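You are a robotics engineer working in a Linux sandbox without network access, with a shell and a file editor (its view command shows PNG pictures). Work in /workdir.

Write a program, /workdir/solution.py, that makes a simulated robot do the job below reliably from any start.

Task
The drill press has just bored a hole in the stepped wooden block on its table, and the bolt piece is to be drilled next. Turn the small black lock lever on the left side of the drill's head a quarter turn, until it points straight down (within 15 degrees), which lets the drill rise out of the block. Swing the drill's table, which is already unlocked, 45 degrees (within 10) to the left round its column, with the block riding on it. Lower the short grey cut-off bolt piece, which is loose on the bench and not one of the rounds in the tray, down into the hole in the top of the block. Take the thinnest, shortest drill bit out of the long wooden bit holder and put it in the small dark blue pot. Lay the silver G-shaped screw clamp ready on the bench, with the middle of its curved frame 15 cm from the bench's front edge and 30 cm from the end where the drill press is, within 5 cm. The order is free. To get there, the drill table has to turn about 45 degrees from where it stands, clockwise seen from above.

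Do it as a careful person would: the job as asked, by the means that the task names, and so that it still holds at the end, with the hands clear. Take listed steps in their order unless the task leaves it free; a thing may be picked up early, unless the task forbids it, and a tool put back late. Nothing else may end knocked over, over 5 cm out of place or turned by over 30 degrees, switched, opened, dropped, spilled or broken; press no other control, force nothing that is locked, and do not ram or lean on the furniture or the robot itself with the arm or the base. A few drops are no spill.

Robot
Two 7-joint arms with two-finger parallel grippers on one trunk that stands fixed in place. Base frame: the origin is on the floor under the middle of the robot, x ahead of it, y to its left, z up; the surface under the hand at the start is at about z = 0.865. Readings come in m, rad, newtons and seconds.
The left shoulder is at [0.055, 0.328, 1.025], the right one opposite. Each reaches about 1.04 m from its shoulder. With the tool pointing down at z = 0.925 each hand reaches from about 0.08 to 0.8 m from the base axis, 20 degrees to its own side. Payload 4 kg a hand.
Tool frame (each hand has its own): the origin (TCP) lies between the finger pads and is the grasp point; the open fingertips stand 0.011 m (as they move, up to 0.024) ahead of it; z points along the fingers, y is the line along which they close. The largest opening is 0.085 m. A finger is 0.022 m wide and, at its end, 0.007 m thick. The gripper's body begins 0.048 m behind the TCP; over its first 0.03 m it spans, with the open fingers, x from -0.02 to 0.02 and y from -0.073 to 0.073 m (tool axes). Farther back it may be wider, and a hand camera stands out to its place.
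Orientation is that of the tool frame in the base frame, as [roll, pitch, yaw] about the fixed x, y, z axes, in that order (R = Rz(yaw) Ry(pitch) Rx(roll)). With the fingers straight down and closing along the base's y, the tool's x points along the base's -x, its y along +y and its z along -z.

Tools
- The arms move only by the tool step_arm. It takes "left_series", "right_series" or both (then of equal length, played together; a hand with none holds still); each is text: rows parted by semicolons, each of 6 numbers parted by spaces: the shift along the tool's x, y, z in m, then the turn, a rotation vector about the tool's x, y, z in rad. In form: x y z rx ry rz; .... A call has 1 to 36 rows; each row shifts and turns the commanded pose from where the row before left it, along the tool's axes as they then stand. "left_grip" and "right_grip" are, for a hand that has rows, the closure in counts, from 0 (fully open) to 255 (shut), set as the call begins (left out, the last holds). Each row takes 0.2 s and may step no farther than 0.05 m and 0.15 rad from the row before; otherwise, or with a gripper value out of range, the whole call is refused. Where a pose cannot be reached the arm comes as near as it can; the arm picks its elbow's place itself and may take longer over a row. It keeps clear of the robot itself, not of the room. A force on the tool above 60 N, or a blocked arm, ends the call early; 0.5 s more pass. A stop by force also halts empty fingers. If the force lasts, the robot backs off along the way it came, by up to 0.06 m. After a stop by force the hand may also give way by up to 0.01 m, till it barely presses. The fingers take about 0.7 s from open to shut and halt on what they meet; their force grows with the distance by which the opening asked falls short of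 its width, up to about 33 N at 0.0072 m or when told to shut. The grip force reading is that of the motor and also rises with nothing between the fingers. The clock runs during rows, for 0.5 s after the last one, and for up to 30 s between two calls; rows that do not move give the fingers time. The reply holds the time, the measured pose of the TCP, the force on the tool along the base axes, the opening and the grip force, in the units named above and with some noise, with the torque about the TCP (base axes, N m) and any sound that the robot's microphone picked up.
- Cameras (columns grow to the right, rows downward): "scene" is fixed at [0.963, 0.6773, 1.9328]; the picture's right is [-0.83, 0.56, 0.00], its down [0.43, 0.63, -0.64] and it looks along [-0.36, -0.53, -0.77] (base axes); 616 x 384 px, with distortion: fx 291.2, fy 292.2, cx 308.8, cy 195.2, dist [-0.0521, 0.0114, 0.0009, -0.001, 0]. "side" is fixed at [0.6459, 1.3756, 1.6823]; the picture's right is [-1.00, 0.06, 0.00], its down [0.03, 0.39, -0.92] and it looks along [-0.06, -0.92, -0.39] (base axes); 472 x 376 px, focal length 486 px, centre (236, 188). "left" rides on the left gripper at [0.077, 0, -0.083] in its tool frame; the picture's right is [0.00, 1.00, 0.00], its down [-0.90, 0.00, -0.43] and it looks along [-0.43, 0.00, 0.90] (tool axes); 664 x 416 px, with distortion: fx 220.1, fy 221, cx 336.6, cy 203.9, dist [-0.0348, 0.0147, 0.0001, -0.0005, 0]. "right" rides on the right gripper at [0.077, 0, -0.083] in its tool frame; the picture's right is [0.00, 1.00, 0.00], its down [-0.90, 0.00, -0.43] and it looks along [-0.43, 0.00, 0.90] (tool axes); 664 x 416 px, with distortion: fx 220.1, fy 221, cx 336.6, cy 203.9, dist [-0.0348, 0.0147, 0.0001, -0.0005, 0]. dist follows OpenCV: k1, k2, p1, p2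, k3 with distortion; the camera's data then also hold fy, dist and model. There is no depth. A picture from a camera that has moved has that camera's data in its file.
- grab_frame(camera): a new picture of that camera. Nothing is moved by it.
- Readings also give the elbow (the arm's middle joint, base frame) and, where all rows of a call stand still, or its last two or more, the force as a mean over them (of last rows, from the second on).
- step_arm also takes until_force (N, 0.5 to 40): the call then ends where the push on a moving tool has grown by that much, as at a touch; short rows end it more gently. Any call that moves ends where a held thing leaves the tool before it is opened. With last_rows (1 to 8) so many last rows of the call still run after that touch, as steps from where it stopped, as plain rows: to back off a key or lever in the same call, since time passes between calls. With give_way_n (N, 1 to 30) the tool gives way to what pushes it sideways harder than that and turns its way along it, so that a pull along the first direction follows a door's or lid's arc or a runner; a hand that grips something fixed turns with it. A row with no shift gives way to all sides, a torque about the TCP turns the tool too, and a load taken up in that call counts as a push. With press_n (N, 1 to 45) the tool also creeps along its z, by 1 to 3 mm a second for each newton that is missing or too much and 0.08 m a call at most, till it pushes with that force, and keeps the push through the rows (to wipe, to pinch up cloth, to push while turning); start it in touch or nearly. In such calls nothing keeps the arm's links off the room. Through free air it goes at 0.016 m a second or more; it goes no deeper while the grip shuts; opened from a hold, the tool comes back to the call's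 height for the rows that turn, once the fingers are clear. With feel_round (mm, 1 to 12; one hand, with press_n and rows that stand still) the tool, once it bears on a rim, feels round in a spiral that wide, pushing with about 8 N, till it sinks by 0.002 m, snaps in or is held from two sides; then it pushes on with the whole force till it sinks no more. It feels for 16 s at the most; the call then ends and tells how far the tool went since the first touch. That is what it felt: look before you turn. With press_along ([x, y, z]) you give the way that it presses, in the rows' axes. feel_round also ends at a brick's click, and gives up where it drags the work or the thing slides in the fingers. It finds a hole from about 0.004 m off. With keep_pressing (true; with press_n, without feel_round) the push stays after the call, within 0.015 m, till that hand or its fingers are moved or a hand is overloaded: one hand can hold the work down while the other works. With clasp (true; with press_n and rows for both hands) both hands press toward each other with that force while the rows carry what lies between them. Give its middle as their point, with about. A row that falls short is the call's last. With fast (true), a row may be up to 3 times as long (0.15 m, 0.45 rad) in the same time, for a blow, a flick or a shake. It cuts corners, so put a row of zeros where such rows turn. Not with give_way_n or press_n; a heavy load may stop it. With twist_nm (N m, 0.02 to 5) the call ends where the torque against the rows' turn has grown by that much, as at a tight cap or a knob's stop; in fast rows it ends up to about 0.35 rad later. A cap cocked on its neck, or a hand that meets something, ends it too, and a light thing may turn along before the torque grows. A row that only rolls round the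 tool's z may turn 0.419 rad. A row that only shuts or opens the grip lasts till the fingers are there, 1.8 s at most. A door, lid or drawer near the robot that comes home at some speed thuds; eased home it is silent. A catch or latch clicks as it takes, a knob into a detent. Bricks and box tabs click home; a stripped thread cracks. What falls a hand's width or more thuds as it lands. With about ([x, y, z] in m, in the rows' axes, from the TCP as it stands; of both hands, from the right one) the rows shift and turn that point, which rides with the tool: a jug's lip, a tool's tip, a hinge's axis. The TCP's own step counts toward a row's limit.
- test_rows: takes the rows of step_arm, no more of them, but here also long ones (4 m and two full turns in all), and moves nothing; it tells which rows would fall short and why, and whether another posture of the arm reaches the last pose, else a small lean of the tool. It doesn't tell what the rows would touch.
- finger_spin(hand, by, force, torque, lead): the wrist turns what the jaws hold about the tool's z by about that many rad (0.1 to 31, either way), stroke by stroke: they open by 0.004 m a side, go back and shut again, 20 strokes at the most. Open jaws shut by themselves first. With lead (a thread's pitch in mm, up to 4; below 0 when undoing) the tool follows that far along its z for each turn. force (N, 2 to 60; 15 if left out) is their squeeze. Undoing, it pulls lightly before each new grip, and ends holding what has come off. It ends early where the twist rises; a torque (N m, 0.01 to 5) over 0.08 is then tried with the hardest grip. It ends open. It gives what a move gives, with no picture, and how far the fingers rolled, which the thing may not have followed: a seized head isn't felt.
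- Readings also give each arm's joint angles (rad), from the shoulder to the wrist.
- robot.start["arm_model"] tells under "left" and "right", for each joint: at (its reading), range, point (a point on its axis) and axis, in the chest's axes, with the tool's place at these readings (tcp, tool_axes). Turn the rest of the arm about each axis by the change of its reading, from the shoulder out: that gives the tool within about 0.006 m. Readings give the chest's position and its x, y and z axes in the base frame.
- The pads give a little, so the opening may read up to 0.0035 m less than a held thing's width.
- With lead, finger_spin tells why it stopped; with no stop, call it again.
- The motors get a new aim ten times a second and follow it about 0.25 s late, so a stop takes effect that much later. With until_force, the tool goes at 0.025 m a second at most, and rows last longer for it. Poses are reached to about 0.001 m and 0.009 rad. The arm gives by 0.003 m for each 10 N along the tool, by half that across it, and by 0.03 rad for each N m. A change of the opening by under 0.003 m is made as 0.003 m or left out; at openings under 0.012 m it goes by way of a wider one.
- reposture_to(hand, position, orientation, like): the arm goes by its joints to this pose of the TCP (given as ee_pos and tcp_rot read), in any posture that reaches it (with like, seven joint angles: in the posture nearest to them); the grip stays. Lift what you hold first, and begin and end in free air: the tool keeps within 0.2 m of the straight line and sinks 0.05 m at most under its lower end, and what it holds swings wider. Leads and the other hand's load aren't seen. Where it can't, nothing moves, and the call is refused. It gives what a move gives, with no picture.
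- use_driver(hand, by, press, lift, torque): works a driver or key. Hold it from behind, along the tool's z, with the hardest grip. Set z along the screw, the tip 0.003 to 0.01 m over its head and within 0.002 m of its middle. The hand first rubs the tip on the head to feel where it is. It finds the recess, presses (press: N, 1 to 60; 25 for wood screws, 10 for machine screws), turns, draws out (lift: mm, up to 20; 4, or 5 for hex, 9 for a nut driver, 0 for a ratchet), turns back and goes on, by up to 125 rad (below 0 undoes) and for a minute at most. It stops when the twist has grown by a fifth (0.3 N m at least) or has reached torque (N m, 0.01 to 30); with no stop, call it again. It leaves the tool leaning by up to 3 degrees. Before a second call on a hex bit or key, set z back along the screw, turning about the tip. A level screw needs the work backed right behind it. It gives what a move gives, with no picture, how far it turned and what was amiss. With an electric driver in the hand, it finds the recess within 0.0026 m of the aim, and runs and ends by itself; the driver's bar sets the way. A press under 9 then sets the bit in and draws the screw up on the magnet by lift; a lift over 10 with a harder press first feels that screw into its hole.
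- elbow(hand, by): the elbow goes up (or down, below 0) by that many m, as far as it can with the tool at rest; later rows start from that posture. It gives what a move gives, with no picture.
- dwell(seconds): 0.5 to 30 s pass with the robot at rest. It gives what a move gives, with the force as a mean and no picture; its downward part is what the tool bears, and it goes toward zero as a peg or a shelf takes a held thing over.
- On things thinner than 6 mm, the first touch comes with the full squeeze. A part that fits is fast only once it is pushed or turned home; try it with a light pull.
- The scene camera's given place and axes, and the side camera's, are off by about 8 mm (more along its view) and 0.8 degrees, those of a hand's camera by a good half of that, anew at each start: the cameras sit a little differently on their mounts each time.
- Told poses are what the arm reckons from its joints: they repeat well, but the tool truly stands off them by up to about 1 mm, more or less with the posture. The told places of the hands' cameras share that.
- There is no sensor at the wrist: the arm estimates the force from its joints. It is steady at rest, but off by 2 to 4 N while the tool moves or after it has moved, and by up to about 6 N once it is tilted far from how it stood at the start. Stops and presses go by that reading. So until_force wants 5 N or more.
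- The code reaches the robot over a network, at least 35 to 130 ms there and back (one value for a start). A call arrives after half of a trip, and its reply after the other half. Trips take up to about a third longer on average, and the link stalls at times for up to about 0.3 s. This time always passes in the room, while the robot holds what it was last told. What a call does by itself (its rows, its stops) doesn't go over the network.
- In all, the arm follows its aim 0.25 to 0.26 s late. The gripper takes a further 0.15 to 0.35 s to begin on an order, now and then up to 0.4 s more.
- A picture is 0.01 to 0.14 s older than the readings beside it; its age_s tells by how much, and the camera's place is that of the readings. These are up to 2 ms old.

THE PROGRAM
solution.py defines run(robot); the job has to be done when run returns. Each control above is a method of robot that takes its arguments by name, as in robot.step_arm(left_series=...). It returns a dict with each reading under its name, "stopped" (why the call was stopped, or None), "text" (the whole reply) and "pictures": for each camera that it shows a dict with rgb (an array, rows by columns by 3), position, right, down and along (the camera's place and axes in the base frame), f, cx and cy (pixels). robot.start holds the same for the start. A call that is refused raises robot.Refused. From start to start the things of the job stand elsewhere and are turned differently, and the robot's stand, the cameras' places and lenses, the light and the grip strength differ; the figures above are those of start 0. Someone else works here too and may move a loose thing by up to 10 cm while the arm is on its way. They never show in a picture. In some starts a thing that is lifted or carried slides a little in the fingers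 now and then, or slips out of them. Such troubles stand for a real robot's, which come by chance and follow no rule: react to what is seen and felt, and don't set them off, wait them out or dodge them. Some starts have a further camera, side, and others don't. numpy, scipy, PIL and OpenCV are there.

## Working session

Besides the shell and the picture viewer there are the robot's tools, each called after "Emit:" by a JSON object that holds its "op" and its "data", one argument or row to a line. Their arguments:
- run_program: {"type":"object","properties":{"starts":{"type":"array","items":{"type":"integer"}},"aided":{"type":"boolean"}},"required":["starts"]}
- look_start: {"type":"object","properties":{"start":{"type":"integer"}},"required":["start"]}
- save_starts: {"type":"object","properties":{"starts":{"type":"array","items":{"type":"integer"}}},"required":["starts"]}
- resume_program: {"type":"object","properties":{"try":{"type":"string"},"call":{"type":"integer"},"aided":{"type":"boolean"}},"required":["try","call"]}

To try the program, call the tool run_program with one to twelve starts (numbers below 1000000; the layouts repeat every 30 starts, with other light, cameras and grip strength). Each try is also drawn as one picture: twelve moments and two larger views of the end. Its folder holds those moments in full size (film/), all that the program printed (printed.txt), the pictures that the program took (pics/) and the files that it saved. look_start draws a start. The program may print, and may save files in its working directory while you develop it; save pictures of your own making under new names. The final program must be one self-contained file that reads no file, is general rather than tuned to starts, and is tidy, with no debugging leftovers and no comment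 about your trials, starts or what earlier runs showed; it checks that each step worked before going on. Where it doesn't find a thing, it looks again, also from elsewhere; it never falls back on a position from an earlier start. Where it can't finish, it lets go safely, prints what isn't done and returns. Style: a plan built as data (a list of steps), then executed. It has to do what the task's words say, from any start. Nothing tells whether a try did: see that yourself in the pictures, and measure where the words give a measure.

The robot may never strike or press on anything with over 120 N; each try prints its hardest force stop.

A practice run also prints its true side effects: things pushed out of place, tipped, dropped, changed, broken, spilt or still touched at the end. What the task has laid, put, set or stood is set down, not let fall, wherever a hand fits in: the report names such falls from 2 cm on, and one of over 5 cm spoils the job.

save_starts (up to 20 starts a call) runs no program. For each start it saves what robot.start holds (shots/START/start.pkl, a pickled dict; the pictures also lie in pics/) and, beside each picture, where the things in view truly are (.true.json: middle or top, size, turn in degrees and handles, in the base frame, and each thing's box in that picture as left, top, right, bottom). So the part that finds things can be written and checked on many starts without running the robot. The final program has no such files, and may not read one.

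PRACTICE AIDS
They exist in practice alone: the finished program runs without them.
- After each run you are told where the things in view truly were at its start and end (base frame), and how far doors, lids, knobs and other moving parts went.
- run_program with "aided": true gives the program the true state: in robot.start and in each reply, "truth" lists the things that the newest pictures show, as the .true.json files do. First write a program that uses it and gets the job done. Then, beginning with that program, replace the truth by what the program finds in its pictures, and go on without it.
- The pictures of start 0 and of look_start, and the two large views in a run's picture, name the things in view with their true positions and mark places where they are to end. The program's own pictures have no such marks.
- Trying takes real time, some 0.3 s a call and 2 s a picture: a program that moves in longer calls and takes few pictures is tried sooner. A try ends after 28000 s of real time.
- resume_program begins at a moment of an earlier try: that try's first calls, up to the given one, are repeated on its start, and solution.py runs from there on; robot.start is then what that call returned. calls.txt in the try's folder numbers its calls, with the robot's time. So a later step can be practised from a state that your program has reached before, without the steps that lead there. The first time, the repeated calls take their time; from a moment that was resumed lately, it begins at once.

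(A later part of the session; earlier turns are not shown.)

```bash
cd /workdir && cat p4_fit.py p5_things.py
```

```text
# ---------------------------------------------------------------- finding shapes in pictures
#
# A pattern tells how a thing looks. It is a list of (layer, weight, points): the points, given in the
# thing's frame, show where that layer of a Shot is 1 if the weight is positive, and 0 if it is negative.

def evidence(shots, layer, points):
    """From 1 where all the shots show the layer at these points to -1 where none does; near shots count more."""
    total, weights = 0.0, 0.0
    for shot in shots:
        values, seen = shot.sample(getattr(shot, layer), points)
        weight = seen * np.minimum(0.16 / ((points - shot.place) ** 2).sum(-1), 2)
        total, weights = total + weight * (2 * values - 1), weights + weight
    return total / np.maximum(weights, 0.5)


def search(shots, pattern, middle, reach, spacing, yaws=(0.0,), count=1):
    """The best places for a pattern within reach (in x and y) of the middle, as pairs of score and frame."""
    half = int(max(norm(points[:, :2]).max() for _, _, points in pattern) / spacing) + 2
    margin = np.array(reach) + half * spacing
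    ground = lattice(middle[:2] - margin, middle[:2] + margin, spacing, middle[2])
    whole = sum(abs(weight) for _, weight, _ in pattern)
    levels = {}
    for layer, weight, points in pattern:
        for z in set(points[:, 2]):
            levels.setdefault((layer, z), []).append((weight / whole / len(points), points[points[:, 2] == z]))
    scores = np.zeros((len(yaws), *ground.shape[:2]), np.float32)
    for (layer, z), parts in levels.items():
        image = evidence(shots, layer, ground + z * UP).astype(np.float32)
        for score, yaw in zip(scores, yaws):
            kernel = np.zeros((2 * half + 1, 2 * half + 1), np.float32)
            for weight, points in parts:
                cells = np.round(points @ about_up(yaw).T / spacing).astype(int) + half
                np.add.at(kernel, (cells[:, 0], cells[:, 1]), weight)
            score += cv2.filter2D(image, -1, kernel, borderType=cv2.BORDER_CONSTANT)
    scores, ground = scores[:, half:-half, half:-half], ground[half:-half, half:-half]
    best = scores.max(0)
    peaks = np.argwhere(best == ndimage.maximum_filter(best, int(0.03 / spacing)))
    peaks = sorted(map(tuple, peaks), key=lambda at: -best[at])[:count]
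    return [(float(best[at]), Frame(ground[at], float(yaws[scores[:, at[0], at[1]].argmax()]))) for at in peaks]


def visible_edges(shot, solids, screens=()):
    """Points on the solids' edges that nothing hides from this shot, and the normals of those edges in it."""
    points, directions = (np.vstack(part) for part in zip(*(solid.outline(shot.place) for solid in solids)))
    sight = points[:, None] + unit(shot.place - points)[:, None] * np.geomspace(0.003, 0.3, 24)[:, None]
    hidden = norm(sight - points[:, None]) < norm(shot.place - points)[:, None]
    hidden &= np.min([solid.distance(sight) for solid in (*solids, *screens)], 0) < -0.001
    shown = ~hidden.any(1) & shot.sample(shot.light, points)[1]
    along = shot.project(points[shown] + 1e-4 * directions[shown]) - shot.project(points[shown])
    return points[shown], unit(along[:, ::-1] * [1, -1] + 1e-9)


def edge_strength(shot, points, normals):
    """How clearly an edge with these normals runs through each of the points, from 0 to 1."""
    products = shot.sample(shot.edges, points)[0]
    x, y = normals.T
    slope = np.sqrt(np.maximum((products * np.c_[x * x - y * y, 4 * x * y, y * y - x * x]).sum(-1), 0))
    return slope / (slope + 0.08)


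def climb(score, spread, rounds=10, count=120):
    """The change, of about this spread in each part, that scores best, and its score."""
    random, best, spread = np.random.default_rng(0), np.zeros(len(spread)), np.array(spread, float)
    for done in range(rounds):
        trials = best + spread * random.normal(size=(count * (1 if done else 4), len(spread)))
        trials[0] = best
        values = score(trials)
        elite = trials[np.argsort(-values)[:8]]
        best, spread = elite[0], 0.3 * spread + 0.6 * np.sqrt(((elite - elite[0]) ** 2).mean(0))
    return best, float(values.max())


def fit(shots, frame, spread, solids=(), pattern=(), screens=()):
    """Shift and turn a frame till the edges of the solids on it, and its pattern, match the shots.

    The spread tells how far off x, y, z and yaw may be. Gives the score, 1 at most, and the new frame.
    """
    views = [(shot, *visible_edges(shot, solids, screens)) for shot in shots] if solids else []
    whole = sum(abs(weight) for _, weight, _ in pattern) + bool(solids)

    def score(changes):
        turns = np.swapaxes(turn(np.radians(changes[:, 3:]) * UP), 1, 2)

        def carry(points):
            return (points - frame.origin) @ turns + frame.origin + changes[:, None, :3]

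        total = np.zeros(len(changes))
        for shot, points, normals in views:
            total += edge_strength(shot, carry(points), normals).sum(1) / max(sum(len(view[1]) for view in views), 10)
        for layer, weight, points in pattern:
            total += weight * evidence(shots, layer, carry(frame.to_base(points))).mean(1)
        return total / whole

    change, value = climb(score, spread)
    return value, replace(frame, origin=frame.origin + change[:3], yaw=frame.yaw + change[3])


def sharpness(shots, solids, screens=()):
    """How well the edges of solids show in the shots, from 0 to 1."""
    strengths = [edge_strength(shot, *visible_edges(shot, solids, screens)) for shot in shots]
    return float(np.concatenate(strengths).sum() / max(sum(map(len, strengths)), 10))


def silhouette(shots, solid):
    """How well a rod stands out in the shots while nothing close round it does, 1 at most."""
    radius, half = solid.rounding, (solid.high[2] - solid.low[2]) / 2
    middle, axis = solid.middle, solid.frame.axes[:, 2]
    total, weights = 0.0, 1e-6
    for shot in shots:
        sight, distance = unit(middle - shot.place), norm(middle - shot.place)
        side = unit(np.cross(axis, sight) + 1e-9)
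        plane = np.array([np.cross(sight, side), side, sight])
        reach = half * abs(axis @ plane[0]) + radius * abs(axis @ sight)
        x, y = np.array([reach, radius]) + 0.001 + 2.5 * distance / shot.focal[0]
        body = corners(np.linspace(-0.8, 0.8, 9) * reach, (-0.4 * radius, 0.4 * radius), (0,))
        inside, body_seen = shot.sample(shot.odd, middle + body @ plane)
        around, seen = shot.sample(shot.odd, middle + border(x, y, 0, 0.001) @ plane)
        weight = body_seen.all() * seen.mean() / distance ** 2
        total, weights = total + weight * (inside.mean() - 2 * (seen * around ** 2).mean()), weights + weight
    return total / weights


def likeness(shot, pattern, frame):
    """How well those parts of a pattern match that are in view, from -1 to 1."""
    total, in_view = 0.0, 0.0
    for layer, weight, points in pattern:
        values, seen = shot.sample(getattr(shot, layer), frame.to_base(points))
        total, in_view = total + weight * ((2 * values - 1) * seen).mean(), in_view + abs(weight) * seen.mean()
    return total / max(in_view, 0.25 * sum(abs(weight) for _, weight, _ in pattern))


@dataclass
class Kind:
    """How to know a thing: its pattern, its solids in a frame, and the least scores of pattern, edges and silhouette."""
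    pattern: list
    solids: object
    least: tuple
    spacing: float
    yaws: tuple = (0.0,)
    fallen: bool = False

    def refine(self, shots, frame):
        """Correct a frame that is nearly right; gives the scores of pattern and edges too."""
        spread = (self.spacing, self.spacing, 0, max(np.diff(self.yaws), default=0) / 2)
        score, frame = fit(shots, frame, spread, pattern=self.pattern) if self.pattern else (1.0, frame)
        edges, frame = fit(shots, frame, spread, self.solids(frame)) if self.solids else (1.0, frame)
        return score, edges, frame

    def candidates(self, shots, middle, reach, count=3, yaw=0.0):
        """The likeliest frames within reach of the middle, each with how far it passes the least scores."""
        found = []
        for _, frame in search(shots, self.pattern, middle, np.broadcast_to(reach, 2), self.spacing,
                               yaw + np.array(self.yaws), count):
            *scores, frame = self.refine(shots, replace(frame, fallen=self.fallen))
            if len(self.least) > 2:
                scores.append(silhouette(shots, *self.solids(frame)))
            surplus = [score - least for score, least in zip(scores, self.least)]
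            found.append((min(surplus) + 0.1 * sum(surplus) * bool(self.solids), frame))
        return sorted(found, key=lambda pair: -pair[0])

    def recheck(self, shot, frame):
        """The corrected frame, if a close shot that may show only a part of the thing still shows it there."""
        _, edges, frame = self.refine([shot], frame)
        score = likeness(shot, self.pattern, frame) if self.pattern else sharpness([shot], self.solids(frame)[:1])
        return frame if score > self.least[0] - 0.15 and (not self.solids or edges > self.least[1] - 0.1) else None


# ---------------------------------------------------------------- the things on the bench

# The bench's frame stands at its front corner by the drill, with x toward the wall and y along its front edge.
BENCH_SIZE = (0.9, 1.44)
BENCH = Kind([("bright_wood", 2, rectangle((0.003, 0.003), (0.015, 0.6), 0, 0.006)),
              ("bright_wood", -2, rectangle((-0.015, 0.003), (-0.003, 0.6), 0, 0.006)),
              ("bright_wood", 2, rectangle((0.003, 0.003), (0.3, 0.015), 0, 0.006)),
              ("bright_wood", -2, rectangle((0.003, -0.015), (0.3, -0.003), 0, 0.006))],
             None, (0.6,), 0.005, range(-20, 21, 2))


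def bench_room(frame):
    """The bench, the layers over it that small things and larger tools take up, and the wall with its lamp."""
    depth, length = BENCH_SIZE
    layers = {"bench": 0.0, "clutter": 0.035, "tools": 0.075}
    room = {name: [Solid(frame, (0, 0, -1), (depth, length, height))] for name, height in layers.items()}
    room["wall"] = [Solid(frame, (depth, -2, -1), (2, 3, 2)), Solid(frame, (depth - 0.14, 0.85, 0), (2, 3, 2)),
                    Solid(frame, (0.1, -2, 0.76), (2, 3, 2))]
    return room


def drill_foot(frame):
    """The base plate and the column, in a frame at the column's foot that is turned like the bench's."""
    return [Solid(frame, (-0.235, -0.087, 0), (0.056, 0.087, 0.031), 0.02), rod(frame, 0.023, 0, 0.4)]


def drill_table(frame):
    """The table, in a frame at the column's foot that turns with it."""
    return [Solid(frame, (-0.216, -0.082, 0.111), (-0.047, 0.082, 0.122))]


def drill_head(frame):
    """The head, its belt cover, spring cap and lever hub, and the column, in a frame at the lock lever's pivot."""
    return [Solid(frame, (-0.046, -0.105, -0.007), (0.184, -0.021, 0.085), 0.008),
            Solid(frame, (-0.045, -0.126, 0.091), (0.334, 0.0, 0.146), 0.038),
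            rod(frame.moved((0.049, 0, 0.028), 90, 90), 0.023, -0.019, -0.005),
            rod(frame.moved(yaw=90, lean=90), 0.0075, -0.018, 0.009),
            rod(frame.moved(COLUMN_FROM_LEVER), 0.023, 0.2, 0.385)]


def drill_fittings(frame):
    """The buttons, cover knob, feed handles, motor, chuck and drill, and the air above, in the head's frame."""
    return [Solid(frame, (-0.062, -0.105, -0.007), (0, -0.028, 0.09)), Solid(frame, (0.095, 0, 0.11), (0.125, 0.03, 0.145)),
            Solid(frame, (-0.085, -0.195, -0.13), (0.18, -0.105, 0.19)), rod(frame.moved((0.272, -0.063, 0)), 0.06, -0.08, 0.09),
            rod(frame.moved(QUILL_FROM_LEVER), 0.022, -0.15, 0), rod(frame.moved(QUILL_FROM_LEVER), 0.005, -0.22, 0),
            Solid(frame, (-0.045, -0.195, 0.146), (0.334, 0, 0.6))]


def lock_lever(frame, angle):
    """The lever, in the head's frame, when it is turned down from level by this angle."""
    along = frame.moved(yaw=180, lean=90 + angle)
    return [rod(along, 0.007, 0.028, 0.06), rod(along, 0.0035, 0.006, 0.028)]


def block(frame):
    """The stepped block, in a frame at the mouth of its hole."""
    return [Solid(frame, (-0.025, -0.079, -0.046), (0.025, 0.092, -0.024)),
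            Solid(frame, (-0.025, -0.029, -0.024), (0.025, 0.032, 0))]


COLUMN_FROM_LEVER = np.array([0.142, -0.063, -0.405])
QUILL_FROM_LEVER = np.array([0.012, -0.063, 0])
BLOCK_TOP = 0.168
HOLE = [("dark_spots", 1, np.vstack([circle(0.0015, 0, 6), circle(0.0037, 0)])), ("dark_spots", -1, circle(0.0066, 0, 24))]
DRILL = Kind([("steel", 1.5, rectangle((-0.225, -0.06), (0.045, 0.07), 0.015, 0.01)),
              ("steel", 2.5, stroke([(-0.227, -0.06), (-0.227, 0.074), (0.04, 0.078)], 0.015)),
              ("steel", -3, stroke([(-0.252, -0.07), (-0.252, 0.102), (0.04, 0.102)], 0.015)),
              ("steel", -1, stroke([(-0.265, -0.07), (-0.265, 0.115), (0.04, 0.115)], 0.015))],
             lambda frame: drill_foot(frame) + drill_table(frame), (0.6, 0.25), 0.006, range(-30, 31, 3))

# The holder's frame stands under its thinnest bit. Its row of bits runs along -y: slot, width and length.
BITS = ((0, 0.003, 0.061), (1, 0.004, 0.075), (2, 0.005, 0.086), (3, 0.006, 0.093), (4, 0.007, 0.109),
        (5, 0.008, 0.117), (7, 0.010, 0.133), (8, 0.011, 0.142))
BIT_FOOT, BIT_SPACING = 0.008, 0.034


def holder(frame):
    return [Solid(frame, (-0.027, -0.297, 0), (0.027, 0.025, 0.031))] + [
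        rod(frame.moved((0, -BIT_SPACING * slot, BIT_FOOT)), width / 2, 0.023, length) for slot, width, length in BITS[1:]]


HOLDER = Kind([("red", 3, rectangle((-0.025, -0.29), (0.025, 0.02), 0.015, 0.005)),
               ("red", -2, stroke([(0.045, 0.04), (0.045, -0.312), (-0.045, -0.312), (-0.045, 0.04), (0.045, 0.04)], 0.015)),
               ("red", -0.5, rectangle((-0.02, 0.033), (0.02, 0.05), 0.015)),
               ("red", -0.5, rectangle((-0.02, -0.322), (0.02, -0.305), 0.015))],
              lambda frame: holder(frame)[:1], (0.4, 0.2), 0.006, range(-90, 90, 5))
BIT_RADIUS, BIT_LENGTH = BITS[0][1] / 2, BITS[0][2]
BIT = Kind([], lambda frame: [rod(frame, BIT_RADIUS, 0.027, BIT_LENGTH), *holder(frame.moved((0, 0, -BIT_FOOT)))],
           (0.29, 0.25), 0.0015)

POT_RADIUS, POT_HEIGHT, POT_FLOOR = 0.026, 0.05, 0.007
POT = Kind([("steel", 3, np.vstack([circle(0.008, 0.05, 6), circle(0.019, 0.05)])), ("blue", -1.5, circle(0.015, 0.05)),
            ("steel", -3, circle(0.04, 0.035, 24)), ("blue", -1.5, circle(0.045, 0.025)), ("blue", 2, circle(0.024, 0.005))],
           lambda frame: [rod(frame, POT_RADIUS, 0, POT_HEIGHT)], (0.3, 0.5), 0.004)

BOLT_RADIUS, BOLT_LENGTH = 0.00475, 0.027
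BOLT = Kind([("metal", 3, circle(0.002, BOLT_LENGTH, 6)), ("metal", -2, circle(0.010, BOLT_LENGTH)),
             ("metal", -1, circle(0.018, BOLT_LENGTH)), ("metal", -1, circle(0.012, 0))],
            lambda frame: [rod(frame, BOLT_RADIUS, 0, BOLT_LENGTH)], (0.75, 0.38, 0.5), 0.002)

# The clamp's frame stands in the middle of its G, with x toward the spine and the screw's handle toward -y.
CLAMP_BOW = [(-0.04, -0.067), (-0.02, -0.069), (0.015, -0.072), (0.034, -0.06), (0.039, -0.03),
             (0.039, 0.03), (0.034, 0.06), (0.015, 0.072), (-0.02, 0.069), (-0.04, 0.065)]
CLAMP_SCREW = [(-0.037, -0.01), (-0.037, -0.15)]
CLAMP = Kind([("steel", 1.5, stroke(CLAMP_BOW, 0.016)), ("steel", 1, stroke(CLAMP_SCREW, 0.016)),
              ("steel", 1, stroke([(0.029, -0.055), (0.029, 0.055), (0.046, 0.04), (0.046, -0.04)], 0.016)),
              ("steel", -1.5, stroke([(-0.02, -0.051), (0.018, -0.051), (0.018, 0.051), (-0.04, 0.051)], 0.016)),
              ("steel", -1.5, stroke([(-0.02, -0.088), (0.025, -0.088), (0.058, -0.05), (0.058, 0.05), (0.025, 0.088),
                                      (-0.04, 0.086)], 0.016)),
              ("steel", -0.5, stroke([(-0.05, -0.09), (-0.05, -0.135), (-0.024, -0.135), (-0.024, -0.09)], 0.016))],
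             None, (0.6,), 0.004, range(-180, 180, 5))


def clamp(frame):
    return [Solid(frame, (-0.048, -0.08, 0), (0.05, 0.08, 0.025), 0.015), Solid(frame, (-0.045, -0.16, 0), (-0.03, 0, 0.02)),
            Solid(frame, (-0.078, -0.156, 0), (0.003, -0.144, 0.02))]


def fallen_rod(radius, length, least, spacing, step):
    """The kind of a rod that lies flat. Its frame stands under its middle, with x along it."""
    half = length / 2
    pattern = [("odd", 1, rectangle((0.002 - half, -0.4 * radius), (half - 0.002, 0.4 * radius), radius, 0.002)),
               ("odd", -1, border(half + 0.005, radius + 0.005, radius, 0.002)),
               *(("odd", -0.3, rectangle((end * (half + 0.004), -radius / 2), (end * (half + 0.007), radius / 2), radius))
                 for end in (1, -1))]
    return Kind(pattern, lambda frame: [rod(frame.moved((0, 0, radius), lean=90), radius, -half, half)],
                least, spacing, range(0, 180, step), True)


KINDS = {  # as a thing is at first, and as it is once it has fallen over
    "holder": [HOLDER], "clamp": [CLAMP], "pot": [POT],
    "bolt": [BOLT, fallen_rod(BOLT_RADIUS, BOLT_LENGTH, (0.68, 0.38, 0.55), 0.002, 12)],
    "bit": [BIT, fallen_rod(BIT_RADIUS, BIT_LENGTH, (0.6, 0.3, 0.45), 0.0012, 4)]}
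SHAPES = {"drill": lambda frame: drill_foot(frame) + [rod(frame, 0.04, 0, 0.16)],
          "table": lambda frame: drill_table(frame) + [Solid(frame, (-0.14, -0.03, 0.085), (0.09, 0.03, 0.12))],
          "head": lambda frame: drill_head(frame) + drill_fittings(frame),
          "bit": lambda frame: [rod(frame, BIT_RADIUS, 0, BIT_LENGTH)],
          "block": block, "holder": holder, "clamp": clamp, "pot": POT.solids, "bolt": BOLT.solids}


def rod_balls(radius, length, foot, pitch):
    return np.array([[*(foot + along * UP @ aim(0, pitch)), radius] for along in np.arange(radius, length, 0.008)])


def upright_hold(name, radius, length, pad, height, pitch, cost):
    """The hold on an upright rod whose axis passes through this point of the pads at this height over its foot."""
    foot = np.array(pad) - height * UP @ aim(0, pitch)
    grasps = [(np.zeros(3), azimuth, 0, 0) for azimuth in range(0, 360, 12)]
    return Hold(name, 2 * radius, foot, pitch, rod_balls(radius, length, foot, pitch), grasps, cost)


def fallen_hold(name, radius, length, pinch, pitch, cost):
    """The hold on a lying rod that the fingertips' lower corners pinch this far from its foot.

    With a pitch from 90 on, lowering the wrist by a quarter turn stands the rod up. The fingers may
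    also come down askew; they turn the rod as they shut.
    """
    axes, side = aim(0, pitch), 1 if pitch >= 90 else -1
    foot = np.array([0.011 * side, 0, fingertip_reach(2 * radius)]) + (radius * UP - side * pinch * heading(0)) @ axes
    grasps = [((length / 2 - pinch) * heading(end) + pinch * heading(end + skew) + radius * UP,
               end + skew + 90 + 90 * side, 90 * side, abs(skew) / 15) for end in (0, 180) for skew in (0, 20, -20, 40, -40)]
    return Hold(name, 2 * radius, foot, pitch - 90 * side, rod_balls(radius, length, foot, pitch - 90 * side), grasps, cost, side > 0)


def clamp_hold(point, width, azimuth, pitch, cost):
    """The hold across the clamp's frame at this point, with the hand leaning along it."""
    axes = aim(azimuth, pitch)
    place = np.array([*point, 0.004 + 0.011 * np.cos(np.radians(pitch))]) - 0.023 * axes[:, 2]
    outline = np.vstack([stroke(CLAMP_BOW, 0.015, 0.025), stroke(CLAMP_SCREW, 0.015, 0.025)])
    balls = np.c_[(outline - place) @ axes, np.full(len(outline), 0.012)]
    return Hold("clamp", width, -place @ axes, pitch, balls, [(np.zeros(3), azimuth, 0, 0)], cost + (90 - pitch) / 40)


HOLDS = {  # as in KINDS
    "bolt": [[upright_hold("bolt", BOLT_RADIUS, BOLT_LENGTH, (-0.009, 0, 0.0215), 0.0175, *choice)
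              for choice in ((50, 0), (40, 0.8), (62, 0.8), (76, 1.6))],
             [fallen_hold("bolt", BOLT_RADIUS, BOLT_LENGTH, *choice)
              for choice in ((0.036, 90, 0), (0.035, 97, 0.5), (0.017, 75, 0.5), (0.015, 60, 0.5), (0.0135, 46, 1))]],
    "bit": [[upright_hold("bit", BIT_RADIUS, BIT_LENGTH, (-0.006, 0, 0.019), 0.052, *choice)
             for choice in ((42, 0), (30, 0.5), (20, 1))],
            [fallen_hold("bit", BIT_RADIUS, BIT_LENGTH, *choice)
             for choice in ((0.054, 108, 0), (0.054, 118, 0.5), (0.032, 75, 0), (0.031, 60, 0.5), (0.030, 46, 1))]],
    "clamp": [[clamp_hold(point, width, along + flip, pitch, cost)
               for point, width, along, cost in (((0.037, -0.02), 0.025, 90, 0), ((-0.002, -0.071), 0.019, 0, 2))
               for pitch in (90, 75, 60) for flip in (0, 180)]]}
```

```bash
cd /workdir && cat dev.py dv.py t14.py; cat fake.py | head -120
```

```text
import json,pickle,sys,time,os,traceback
import numpy as np
import dv
from dv import *
np.set_printoptions(precision=4,suppress=True,linewidth=200)
def patch(robot):
    if 'arm_model' not in robot.start: robot.start['arm_model']=pickle.load(open('/workdir/shots/0/start.pkl','rb'))['arm_model']
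CN=[0,0]; LOGF=['log.txt']
def LOG(*a):
    with open(LOGF[0],'a') as f: print('[%d %.0fs]'%(CN[0],CN[1]),*a,file=f)
def wrapf(owner,name,fmt):
    f=getattr(owner,name) if not isinstance(owner,dict) else owner[name]
    def g(*a,**k):
        t=time.process_time(); r=f(*a,**k)
        try:
            m=fmt(r,*a,**k)
            if m: LOG('  '+name,m,'cpu%.1f'%(time.process_time()-t))
        except Exception as e: LOG('logerr',name,repr(e))
        return r
    if isinstance(owner,dict): owner[name]=g
    else: setattr(owner,name,g)
NAMES=dict(bolt='cut-off bolt piece',pot='dip pot',clamp='rusty screw clamp',bit='3 mm drill bit',block='holding block bore',holder='3 mm drill bit',head='quill lock lever',table='drill table',drill='drill table')
WATCH={'cut-off bolt piece':'bolt','dip pot':'pot','rusty screw clamp':'clamp','3 mm drill bit':'bit','holding block bore':'block'}
LAST={}; TRACK=[False]
def watch(c,r):
    if 'truth' in r: c.truth={t['name']:t for t in r['truth']}
    for t in r.get('truth',()):
        n=WATCH.get(t['name'])
        if not n: continue
        p=np.array(t.get('centre',t.get('top'))); held=next((a for a in c.arms.values() if a.hold and a.hold.name==n),None)
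        if held: LOG('  HELD',n,(((p-held.place)@held.axes)*1000).round(0),'vs foot',((p-held.foot)*1000).round(0),'tilt',t.get('tilt'),'yaw',t.get('yaw'),'w %.4f'%held.opening,'T',held.read('torque').round(2) if n=='clamp' else '')
        elif n in LAST and norm(p-LAST[n])>0.005: LOG('  MOVED',n,LAST[n],'->',p,'tilt',t.get('tilt'),'yaw',t.get('yaw'))
        LAST[n]=p
class Spy:
    def __init__(s,robot): s.robot=robot; s.start=robot.start; s.Refused=robot.Refused; s.cell=None
    def __getattr__(s,control):
        def f(**a):
            c=s.cell; CN[0]+=1
            try: r=getattr(s.robot,control)(**a)
            except s.Refused as e: LOG('REFUSED',control,str(e)[:150]); raise
            if 't' in r: CN[1]=r['t']; c.reading=r
            watch(c,r)
            if control in('step_arm','reposture_to'):
                h='left' if 'left_series' in a or a.get('hand')=='left' else 'right'; arm=c.arms[h]
                ex={k:v for k,v in r.items() if not k.startswith(('left_','right_','chest')) and 'allow a turn' not in k and k not in('t','stopped','text','pictures','truth','arm_model','stops so far')}
                LOG(control[:4],h[0],arm.place.round(4),'F',arm.read('force').round(1),'w %.4f f%.0f'%(arm.opening,arm.read('finger_force')),{k:v for k,v in a.items() if k not in('left_series','right_series','hand','position','like','orientation','press_along')} or '',r['stopped'] or '',ex or '')
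                if TRACK[0] and arm.hold: CN[0]+=1; watch(c,s.robot.grab_frame(camera=h))
            return r
        return f
_init=Cell.__init__
def init(self,robot):
    spy=Spy(robot); spy.cell=self; _init(self,spy)
Cell.__init__=init
def vs(job,name,f):
    t=(getattr(job.cell,'truth',None) or {}).get(NAMES[name])
    if not t: return ''
    if name=='head': return 'true pivot %s now %s'%(t['pivot'],t['now'])
    if name in('table','drill'): return 'err %s now %s'%(((f.origin-t['pivot'])[:2]*1000).round(1),t['now'])
    p=np.array(t.get('centre',t.get('top'))); return 'err %s true %s yaw %s tilt %s'%(((f.origin-p)[:2]*1000).round(1),p,t.get('yaw'),t.get('tilt'))
def azp(ax): return 'az %.0f p %.0f'%(bearing(np.cross(UP,ax[:,1])),np.degrees(np.arctan2(-ax[2,2],ax[2,0])))
wrapf(Scene,'note',lambda r,j,n,f:'%s %s %.1f %s %s'%(n,f.origin,f.yaw,'FALLEN' if f.fallen else '',vs(j,n,f)))
wrapf(Scene,'sightings',lambda r,j,n,sh,m,re:'%s n=%d '%(n,len(sh))+' '.join('%.2f@%s%s'%(a,b.origin.round(3),'F'*b.fallen) for a,b in r[:3]))
wrapf(Arm,'reach',lambda r,a,w,l:'%s %d ways %s cost %.1f q %s'%(a.hand[0],len(w),azp(r.poses[-1][1]),r.cost,a.q.round(1)))
wrapf(Arm,'reposture',lambda r,a,w,l:'REPOSTURE '+a.hand)
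wrapf(Job,'best_hold',lambda r,j,n,*a:'%s %s'%(n,r and (r[0].hand,r[1].pitch)))
wrapf(Scene,'see_head',lambda r,j:'lever %s up %s'%(j.lever_angle,j.drill_is_up))
wrapf(dv.__dict__,'collar_height',lambda r,*a:'%.3f'%r)
wrapf(dv.__dict__,'likeness',lambda r,*a:'%.2f'%r)
for _n in('is_over_pot','shows_bit','shows_bolt'): wrapf(dv.__dict__,_n,lambda r,*a:str(r))
wrapf(Kind,'recheck',lambda r,*a:'ok' if r else 'FAILED')
wrapf(dv.__dict__,'fit',lambda r,sh,f,sp,solids=(),pattern=(),screens=():'%.2f d=%s %.1f'%(r[0],((r[1].origin-f.origin)*1000).round(1),r[1].yaw-f.yaw) if sys._getframe(3).f_code.co_name!='candidates' else None)
_look=Arm.look
def look(self):
    s=_look(self); c=self.cell; fr=sys._getframe(1)
    tag=[]
    while fr and fr.f_code.co_name not in('run','do'): tag.append(fr.f_code.co_name); fr=fr.f_back
    tag='/'.join(t for t in tag[::-1] if t not in('g','observe','<listcomp>','execute','know'))
    pic=dict(rgb=s.rgb.astype(np.uint8),position=s.told_place,right=s.told_axes[:,0],down=s.told_axes[:,1],along=s.told_axes[:,2],f=s.focal[0],fy=s.focal[1],cx=s.centre[0],cy=s.centre[1],dist=s.lens)
    with open('shots.pkl','ab') as f: pickle.dump((self.hand,pic,self.place,self.axes,self.opening,s.blockers,getattr(c,'truth',None),'%d %s'%(CN[0],tag),self.mount.error.copy()),f)
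    LOG('look',tag); return s
Arm.look=look
_plan=dv.plan
def logged_plan(job):
    steps=_plan(job)
    for s in steps:
        def do(f=s.do,n=s.name):
            LOG('=====',n)
            try: f()
            except Trouble as e: LOG('TROUBLE',e); raise
            except Exception: LOG('CRASH',traceback.format_exc()); raise
        s.do=do
    rec=job.recover
    def recover():
        try: rec()
        except Exception: LOG('RECOVER FAILED',traceback.format_exc()); raise
    job.recover=recover
    return steps
dv.plan=logged_plan
import json,pickle,sys,time,os,glob
import numpy as np
for f in sorted(glob.glob('/workdir/p[0-9]_*.py')): exec(compile(open(f).read(),f,'exec'))
np.set_printoptions(precision=4,suppress=True,linewidth=200)
from mont import mont
def load(run,cal='saved'):
    mounts={h:Mount() for h in HANDS}; out=[]
    with open(glob.glob(f'/workdir/runs/{run}*/shots.pkl')[0],'rb') as f:
        while True:
            try: r=pickle.load(f)
            except EOFError: break
            h,p,pl,ax,op=r[:5]
            s=Shot(p,mounts[h],(pl,ax),op,r[5] if len(r)>5 else ()); s.hand=h; out.append(s)
            if len(r)>5: s.truth,s.tag,s.err=r[6:9]
            if cal=='fit': mounts[h].add(s)
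            else:
                if mounts[h].wood is None: mounts[h].wood=wood_tint(s)
                if len(r)>5: mounts[h].error=s.err
    return out
def bgr(s,k=1):
    im=np.clip(s.rgb if hasattr(s,'rgb') else s,0,255).astype(np.uint8)
    im=np.ascontiguousarray(im[...,::-1]) if im.ndim==3 else cv2.cvtColor(im,cv2.COLOR_GRAY2BGR)
    return cv2.resize(im,None,fx=k,fy=k,interpolation=cv2.INTER_CUBIC) if k!=1 else im
def poly(im,s,pts,k=1,col=(0,255,0),closed=False):
    pts=np.array(pts,float)
    if closed: pts=np.vstack([pts,pts[:1]])
    P=np.concatenate([np.linspace(a,b,8) for a,b in zip(pts,pts[1:])]); u=s.project(P)
    if np.abs(u).max()<1100: cv2.polylines(im,[np.round(((u+.5)*k-.5)*16).astype(np.int32)],False,col,1,cv2.LINE_AA,4)
def wire(im,s,so,k=1,col=(0,255,0)):
    l,h,r=np.array(so.low),np.array(so.high),so.rounding; ring=[]
    for (cx,cy),a0 in zip([(h[0]-r,h[1]-r),(l[0]+r,h[1]-r),(l[0]+r,l[1]+r),(h[0]-r,l[1]+r)],(0,90,180,270)):
        ring+=[np.array([cx,cy,0])+r*heading(a0+a) for a in((0,30,60,90) if r else (0,))]
    ring=np.array(ring)
    for z in(l[2],h[2]): poly(im,s,so.frame.to_base(ring+[0,0,z]),k,col,True)
    for p in ring[::max(1,len(ring)//4)]: poly(im,s,so.frame.to_base([p+[0,0,l[2]],p+[0,0,h[2]]]),k,col)
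def mark(im,s,p,k=1,col=(0,0,255),r=4):
    for u in np.atleast_2d(s.project(p)):
        if np.abs(u).max()<2000: cv2.circle(im,tuple(np.round(((u+.5)*k-.5)*16).astype(int).tolist()),int(r*16),col,1,cv2.LINE_AA,4)
def tri(obs):
    A=np.zeros((3,3));b=np.zeros(3)
    for s,u in obs:
        r=s.rays(u); M=np.eye(3)-np.outer(r,r); A+=M; b+=M@s.place
    p=np.linalg.solve(A,b); return p,[float(norm(s.project(p)-u).round(1)) for s,u in obs]
def loadpics(run,hand,mount=None,opening=0.085):
    mount=mount or Mount(); out=[]
    for f in sorted(glob.glob(f'/workdir/runs/{run}*/pics/*_{hand}.png')):
        p=json.load(open(f[:-3]+'json')); p['rgb']=cv2.imread(f)[...,::-1]; s=Shot(p,mount,None,opening); s.name=os.path.basename(f)[:3]; s.hand=hand
        t=np.radians(25.5); M=np.array([[0,1,0],[-np.cos(t),0,-np.sin(t)],[-np.sin(t),0,np.cos(t)]]); R=s.told_axes@M
        s.tool=(s.told_place-R@CAMERA_PLACE,R); out.append(s)
    return out

def post(foot,r,h): return rod(Frame(np.array(foot,float)),r,0,h)
def dots(im,s,pts,k=1,col=(0,255,0)):
    for u in s.project(pts):
        if np.abs(u).max()<2000: cv2.circle(im,tuple(np.round(((u+.5)*k-.5)*16).astype(int).tolist()),8,col,-1,cv2.LINE_AA,4)
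def crop(im,s,p,k,w,h=None):
    h=h or w; u=(s.project(p)+.5)*k; return cv2.getRectSubPix(im,(int(w*k),int(h*k)),(float(u[0]),float(u[1])))
def escore(shots,solids,screens=()):
    t=0;n=0
    for s in shots:
        try: p,nm=visible_edges(s,solids,screens)
        except Exception: continue
        if not len(p): continue
        pr=s.sample(s.edges,p)[0]; x,y=nm.T; ac=(pr*np.c_[x*x,2*x*y,y*y]).sum(1); sl=np.sqrt(np.maximum(2*ac-pr[:,0]-pr[:,2],0)); t+=(sl/(sl+.08)).sum(); n+=len(p)
    return t/max(n,1)
def dims(sets,x,make,steps=(0.002,0.001,0.0005),rng=3):
    x=np.array(x,float)
    f=lambda x: np.mean([escore(sh,*make(F,x)) for sh,F in sets])
    for st in steps:
        for i in range(len(x)):
            c=[x+np.eye(len(x))[i]*st*k for k in range(-rng,rng+1)]; v=[f(y) for y in c]; x=c[int(np.argmax(v))]
    return x,max(v)
def shift_of(n):
    import tr; return np.array(tr.truth(n%30)['workbench']['top'])-[0.65,0.54,0.865]
def draw(s,solids,k=2,screens=()):
    im=bgr(s,k); dots(im,s,visible_edges(s,solids,screens)[0],k); return im
from fake import *
def scene(n,pot=None):
    T=tr.truth(n); rob=Fake(n); sh=shift_of(n); B=Frame(np.array([0.2,-0.38,0.865])+sh); j=Job(rob); LOGF[0]='/dev/null'
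    j.at['bench']=B; j.cell.room.update(bench_room(B)); d=B.moved((0.581,0.08,0)); j.note('drill',d); j.note('table',d); j.note_head(d.moved(yaw=5)); j.note_block_under_drill(); j.note_table(45)
    j.note('holder',B.moved((0.71,0.816,0))); j.note('bit',B.moved((0.71,0.816,0.008)))
    for k in('pot','clamp','bolt'): j.note(k,Frame(at_height(T[NAMES[k]]['centre'],0.865),T[NAMES[k]]['yaw']+90 if k=='clamp' else 0))
    if pot is not None: j.note('pot',B.moved((*pot,0)))
    return j
if __name__=='__main__':
  for n in map(int,sys.argv[1:]):
    j=scene(n); a=j.cell.arms['left']
    if n==int(sys.argv[1]): print(a.chain.low,a.chain.high,norm(np.diff(a.chain.points,axis=0)))
    out=[]
    for fall in (0.006,0.018,0.03,0.043,0.055,0.07):
        res=[]
        for hold in [rod_hold("bit", BIT_RADIUS, BIT_LENGTH, (-0.002, 0, 0.016), 0.054, p, 0) for p in (54,42,30,20)]:
            ways=[]
            for az,tilt,short in product(range(-66,40,6),(0,-7,-14,-22,10),(-0.012,0,0.012)):
                inside=hold.pose(j.at['pot'].origin+(POT_FLOOR+fall)*UP-(short+0.02*np.sin(np.radians(tilt)))*heading(az),az,tilt)
                ways.append(Way([raised(inside,max(0.055-fall,0.005)),inside],note=(hold.pitch,az,tilt,short)))
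            r=a.rank(ways,Limits(0.016,("pot","bench","clutter"),hold,alone=True))
            if r: res.append((round(r[0][0],1),r[0][1].note,round(r[0][2][3],2)))
        if res: out.append((fall,min(res)))
        if len(out)>1: break
    print(n,'D %.3f'%norm((j.at['pot'].origin-a.shoulder)[:2]),out,flush=True)
"""kinematic dry run of the plan"""
import sys,dev,dv,tr,os
from dev import *
class Fake:
    class Refused(Exception): pass
    def __init__(s,n):
        s.start=tr.start(n); s.r={k:v for k,v in s.start.items() if k not in('pictures','arm_model','truth')}; s.ch={h:Chain(s.start,h) for h in HANDS}
        s.width=0; s.rows=0; s.swings=0; s.job=None; s.gap=[]
        for h in HANDS: s.set(h,np.array(s.r[h+'_joint angles']))
    def set(s,h,q):
        p,_,R=s.ch[h].forward(q); s.r.update({h+'_joint angles':q,h+'_ee_pos':p[0,7],h+'_tcp_rot':Rotation.from_matrix(R[0]).as_euler('xyz')})
    def out(s): return dict(s.r,stopped=None)
    def dwell(s,seconds): return s.out()
    def reposture_to(s,hand,position,like,orientation): s.swings+=1; s.set(hand,np.array(like)); s.r['t']+=4; return s.out()
    def step_arm(s,**a):
        h='left' if 'left_series' in a else 'right'; ch=s.ch[h]; q=np.array(s.r[h+'_joint angles'])[None]; p,_,R=ch.forward(q); p,R=p[0,7],R[0]
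        for row in a[h+'_series'].split(';'):
            v=np.array(row.split(),float); assert norm(v[:3])<=0.05 and norm(v[3:])<=0.15
            p=p+R@v[:3]; R=R@turn(v[3:]); q,_=ch.solve(p[None],R[None],q,6); s.r['t']+=0.2
        s.set(h,q[0]); s.r['t']+=0.7
        if h+'_grip' in a: s.r[h+'_grip_width']=max(0.085*(1-a[h+'_grip']/255),s.width if a[h+'_grip']==255 else 0)
        return s.out()
def dry(n,moved=None):
    T=tr.truth(n); rob=Fake(n); sh=shift_of(n); B=Frame(np.array([0.2,-0.38,0.865])+sh)
    true={k:Frame(at_height(T[NAMES[k]]['centre'],0.865),T[NAMES[k]]['yaw']+90 if k=='clamp' else 0) for k in('bolt','pot','clamp')}
    for k,d in (moved or {}).items(): true[k]=Frame(B.to_base([d[0],d[1],0]),true[k].yaw+(d[2] if len(d)>2 else 0))
    true['holder']=B.moved((0.71,0.816,0),HY); true['drill']=B.moved((0.581,0.08,0))
    LOGF[0]='/tmp/fake%d.txt'%n; open(LOGF[0],'w').close()
    Arm.look=lambda self:None
    def find_bench(j):
        j.at['bench']=B; j.cell.room.update(bench_room(B),head=[Solid(B,(0.32,-0.1,0),(0.9,0.25,1))],holder=[Solid(B,(0.6,0.4,0),(0.9,1.0,0.15))])
    Scene.find_bench=find_bench
    dv.fit=lambda shots,frame,*a,**k:(1.0,frame)
    dv.evidence=lambda shots,l,p:np.ones(p.shape[:-1])
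    DRILL.candidates=lambda *a:[(1,true['drill'])]
    Scene.sightings=lambda j,name,*a:[(1,j.at[name] if name in j.at and name!='holder' else true[name])]
    Kind.recheck=lambda k,shot,f:f
    def sharp(shots,solids,screens=()):
        fr=sys._getframe(1); j=rob.job; f=solids[0].frame
        if fr.f_code.co_name=='see_bit': return 0 if j.at['bit'].fallen else 1
        if len(solids)==5: return -abs(f.yaw-5)
        if len(solids)==2: return -abs(f.lean-90-j.lever_angle)
        return -abs(f.yaw-j.at['table'].yaw)
    dv.sharpness=sharp; dv.is_over_pot=dv.shows_bit=dv.shows_bolt=lambda *a:True
    dv.collar_height=lambda *a:-0.057 if rob.job.lever_angle>80 else -0.09
    job=rob.job=Job(rob)
    def grip(self,o,g=GRIP):
        f=sys._getframe(1); rob.width={'turn_lever':0.0147,'pick':f.f_locals.get('hold') and f.f_locals['hold'].width}.get(f.f_code.co_name,0); return g(self,o)
    Arm.grip=grip
    def lg(arm,*gap,f=job.let_go):
        if arm.hold.name=='bit': job.zz='%.3f %s q4 %.2f'%(arm.foot[2]-0.872,azp(arm.axes),arm.q[3])
        f(arm,*gap)
    job.let_go=lg
    t=time.process_time(); undone=execute(dv.plan(job),job.recover)
    L=open(LOGF[0]).read().split('\n')
    print(n,moved or '','undone',undone,'t %.0f cpu %.0f calls %d swings %d'%(rob.r['t'],time.process_time()-t,CN[0],rob.swings),[l.split('best_hold ')[1].split(' cpu')[0].replace("'",'').replace(' ','') for l in L if 'best_hold' in l],'foot',getattr(job,'zz',None),flush=True); CN[0]=0
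GRIP=Arm.grip; HY=0
if __name__=='__main__':
    import glob
    HY=float(os.environ.get('HY',0))
    for n in map(int,sys.argv[1:]): dry(n)
```

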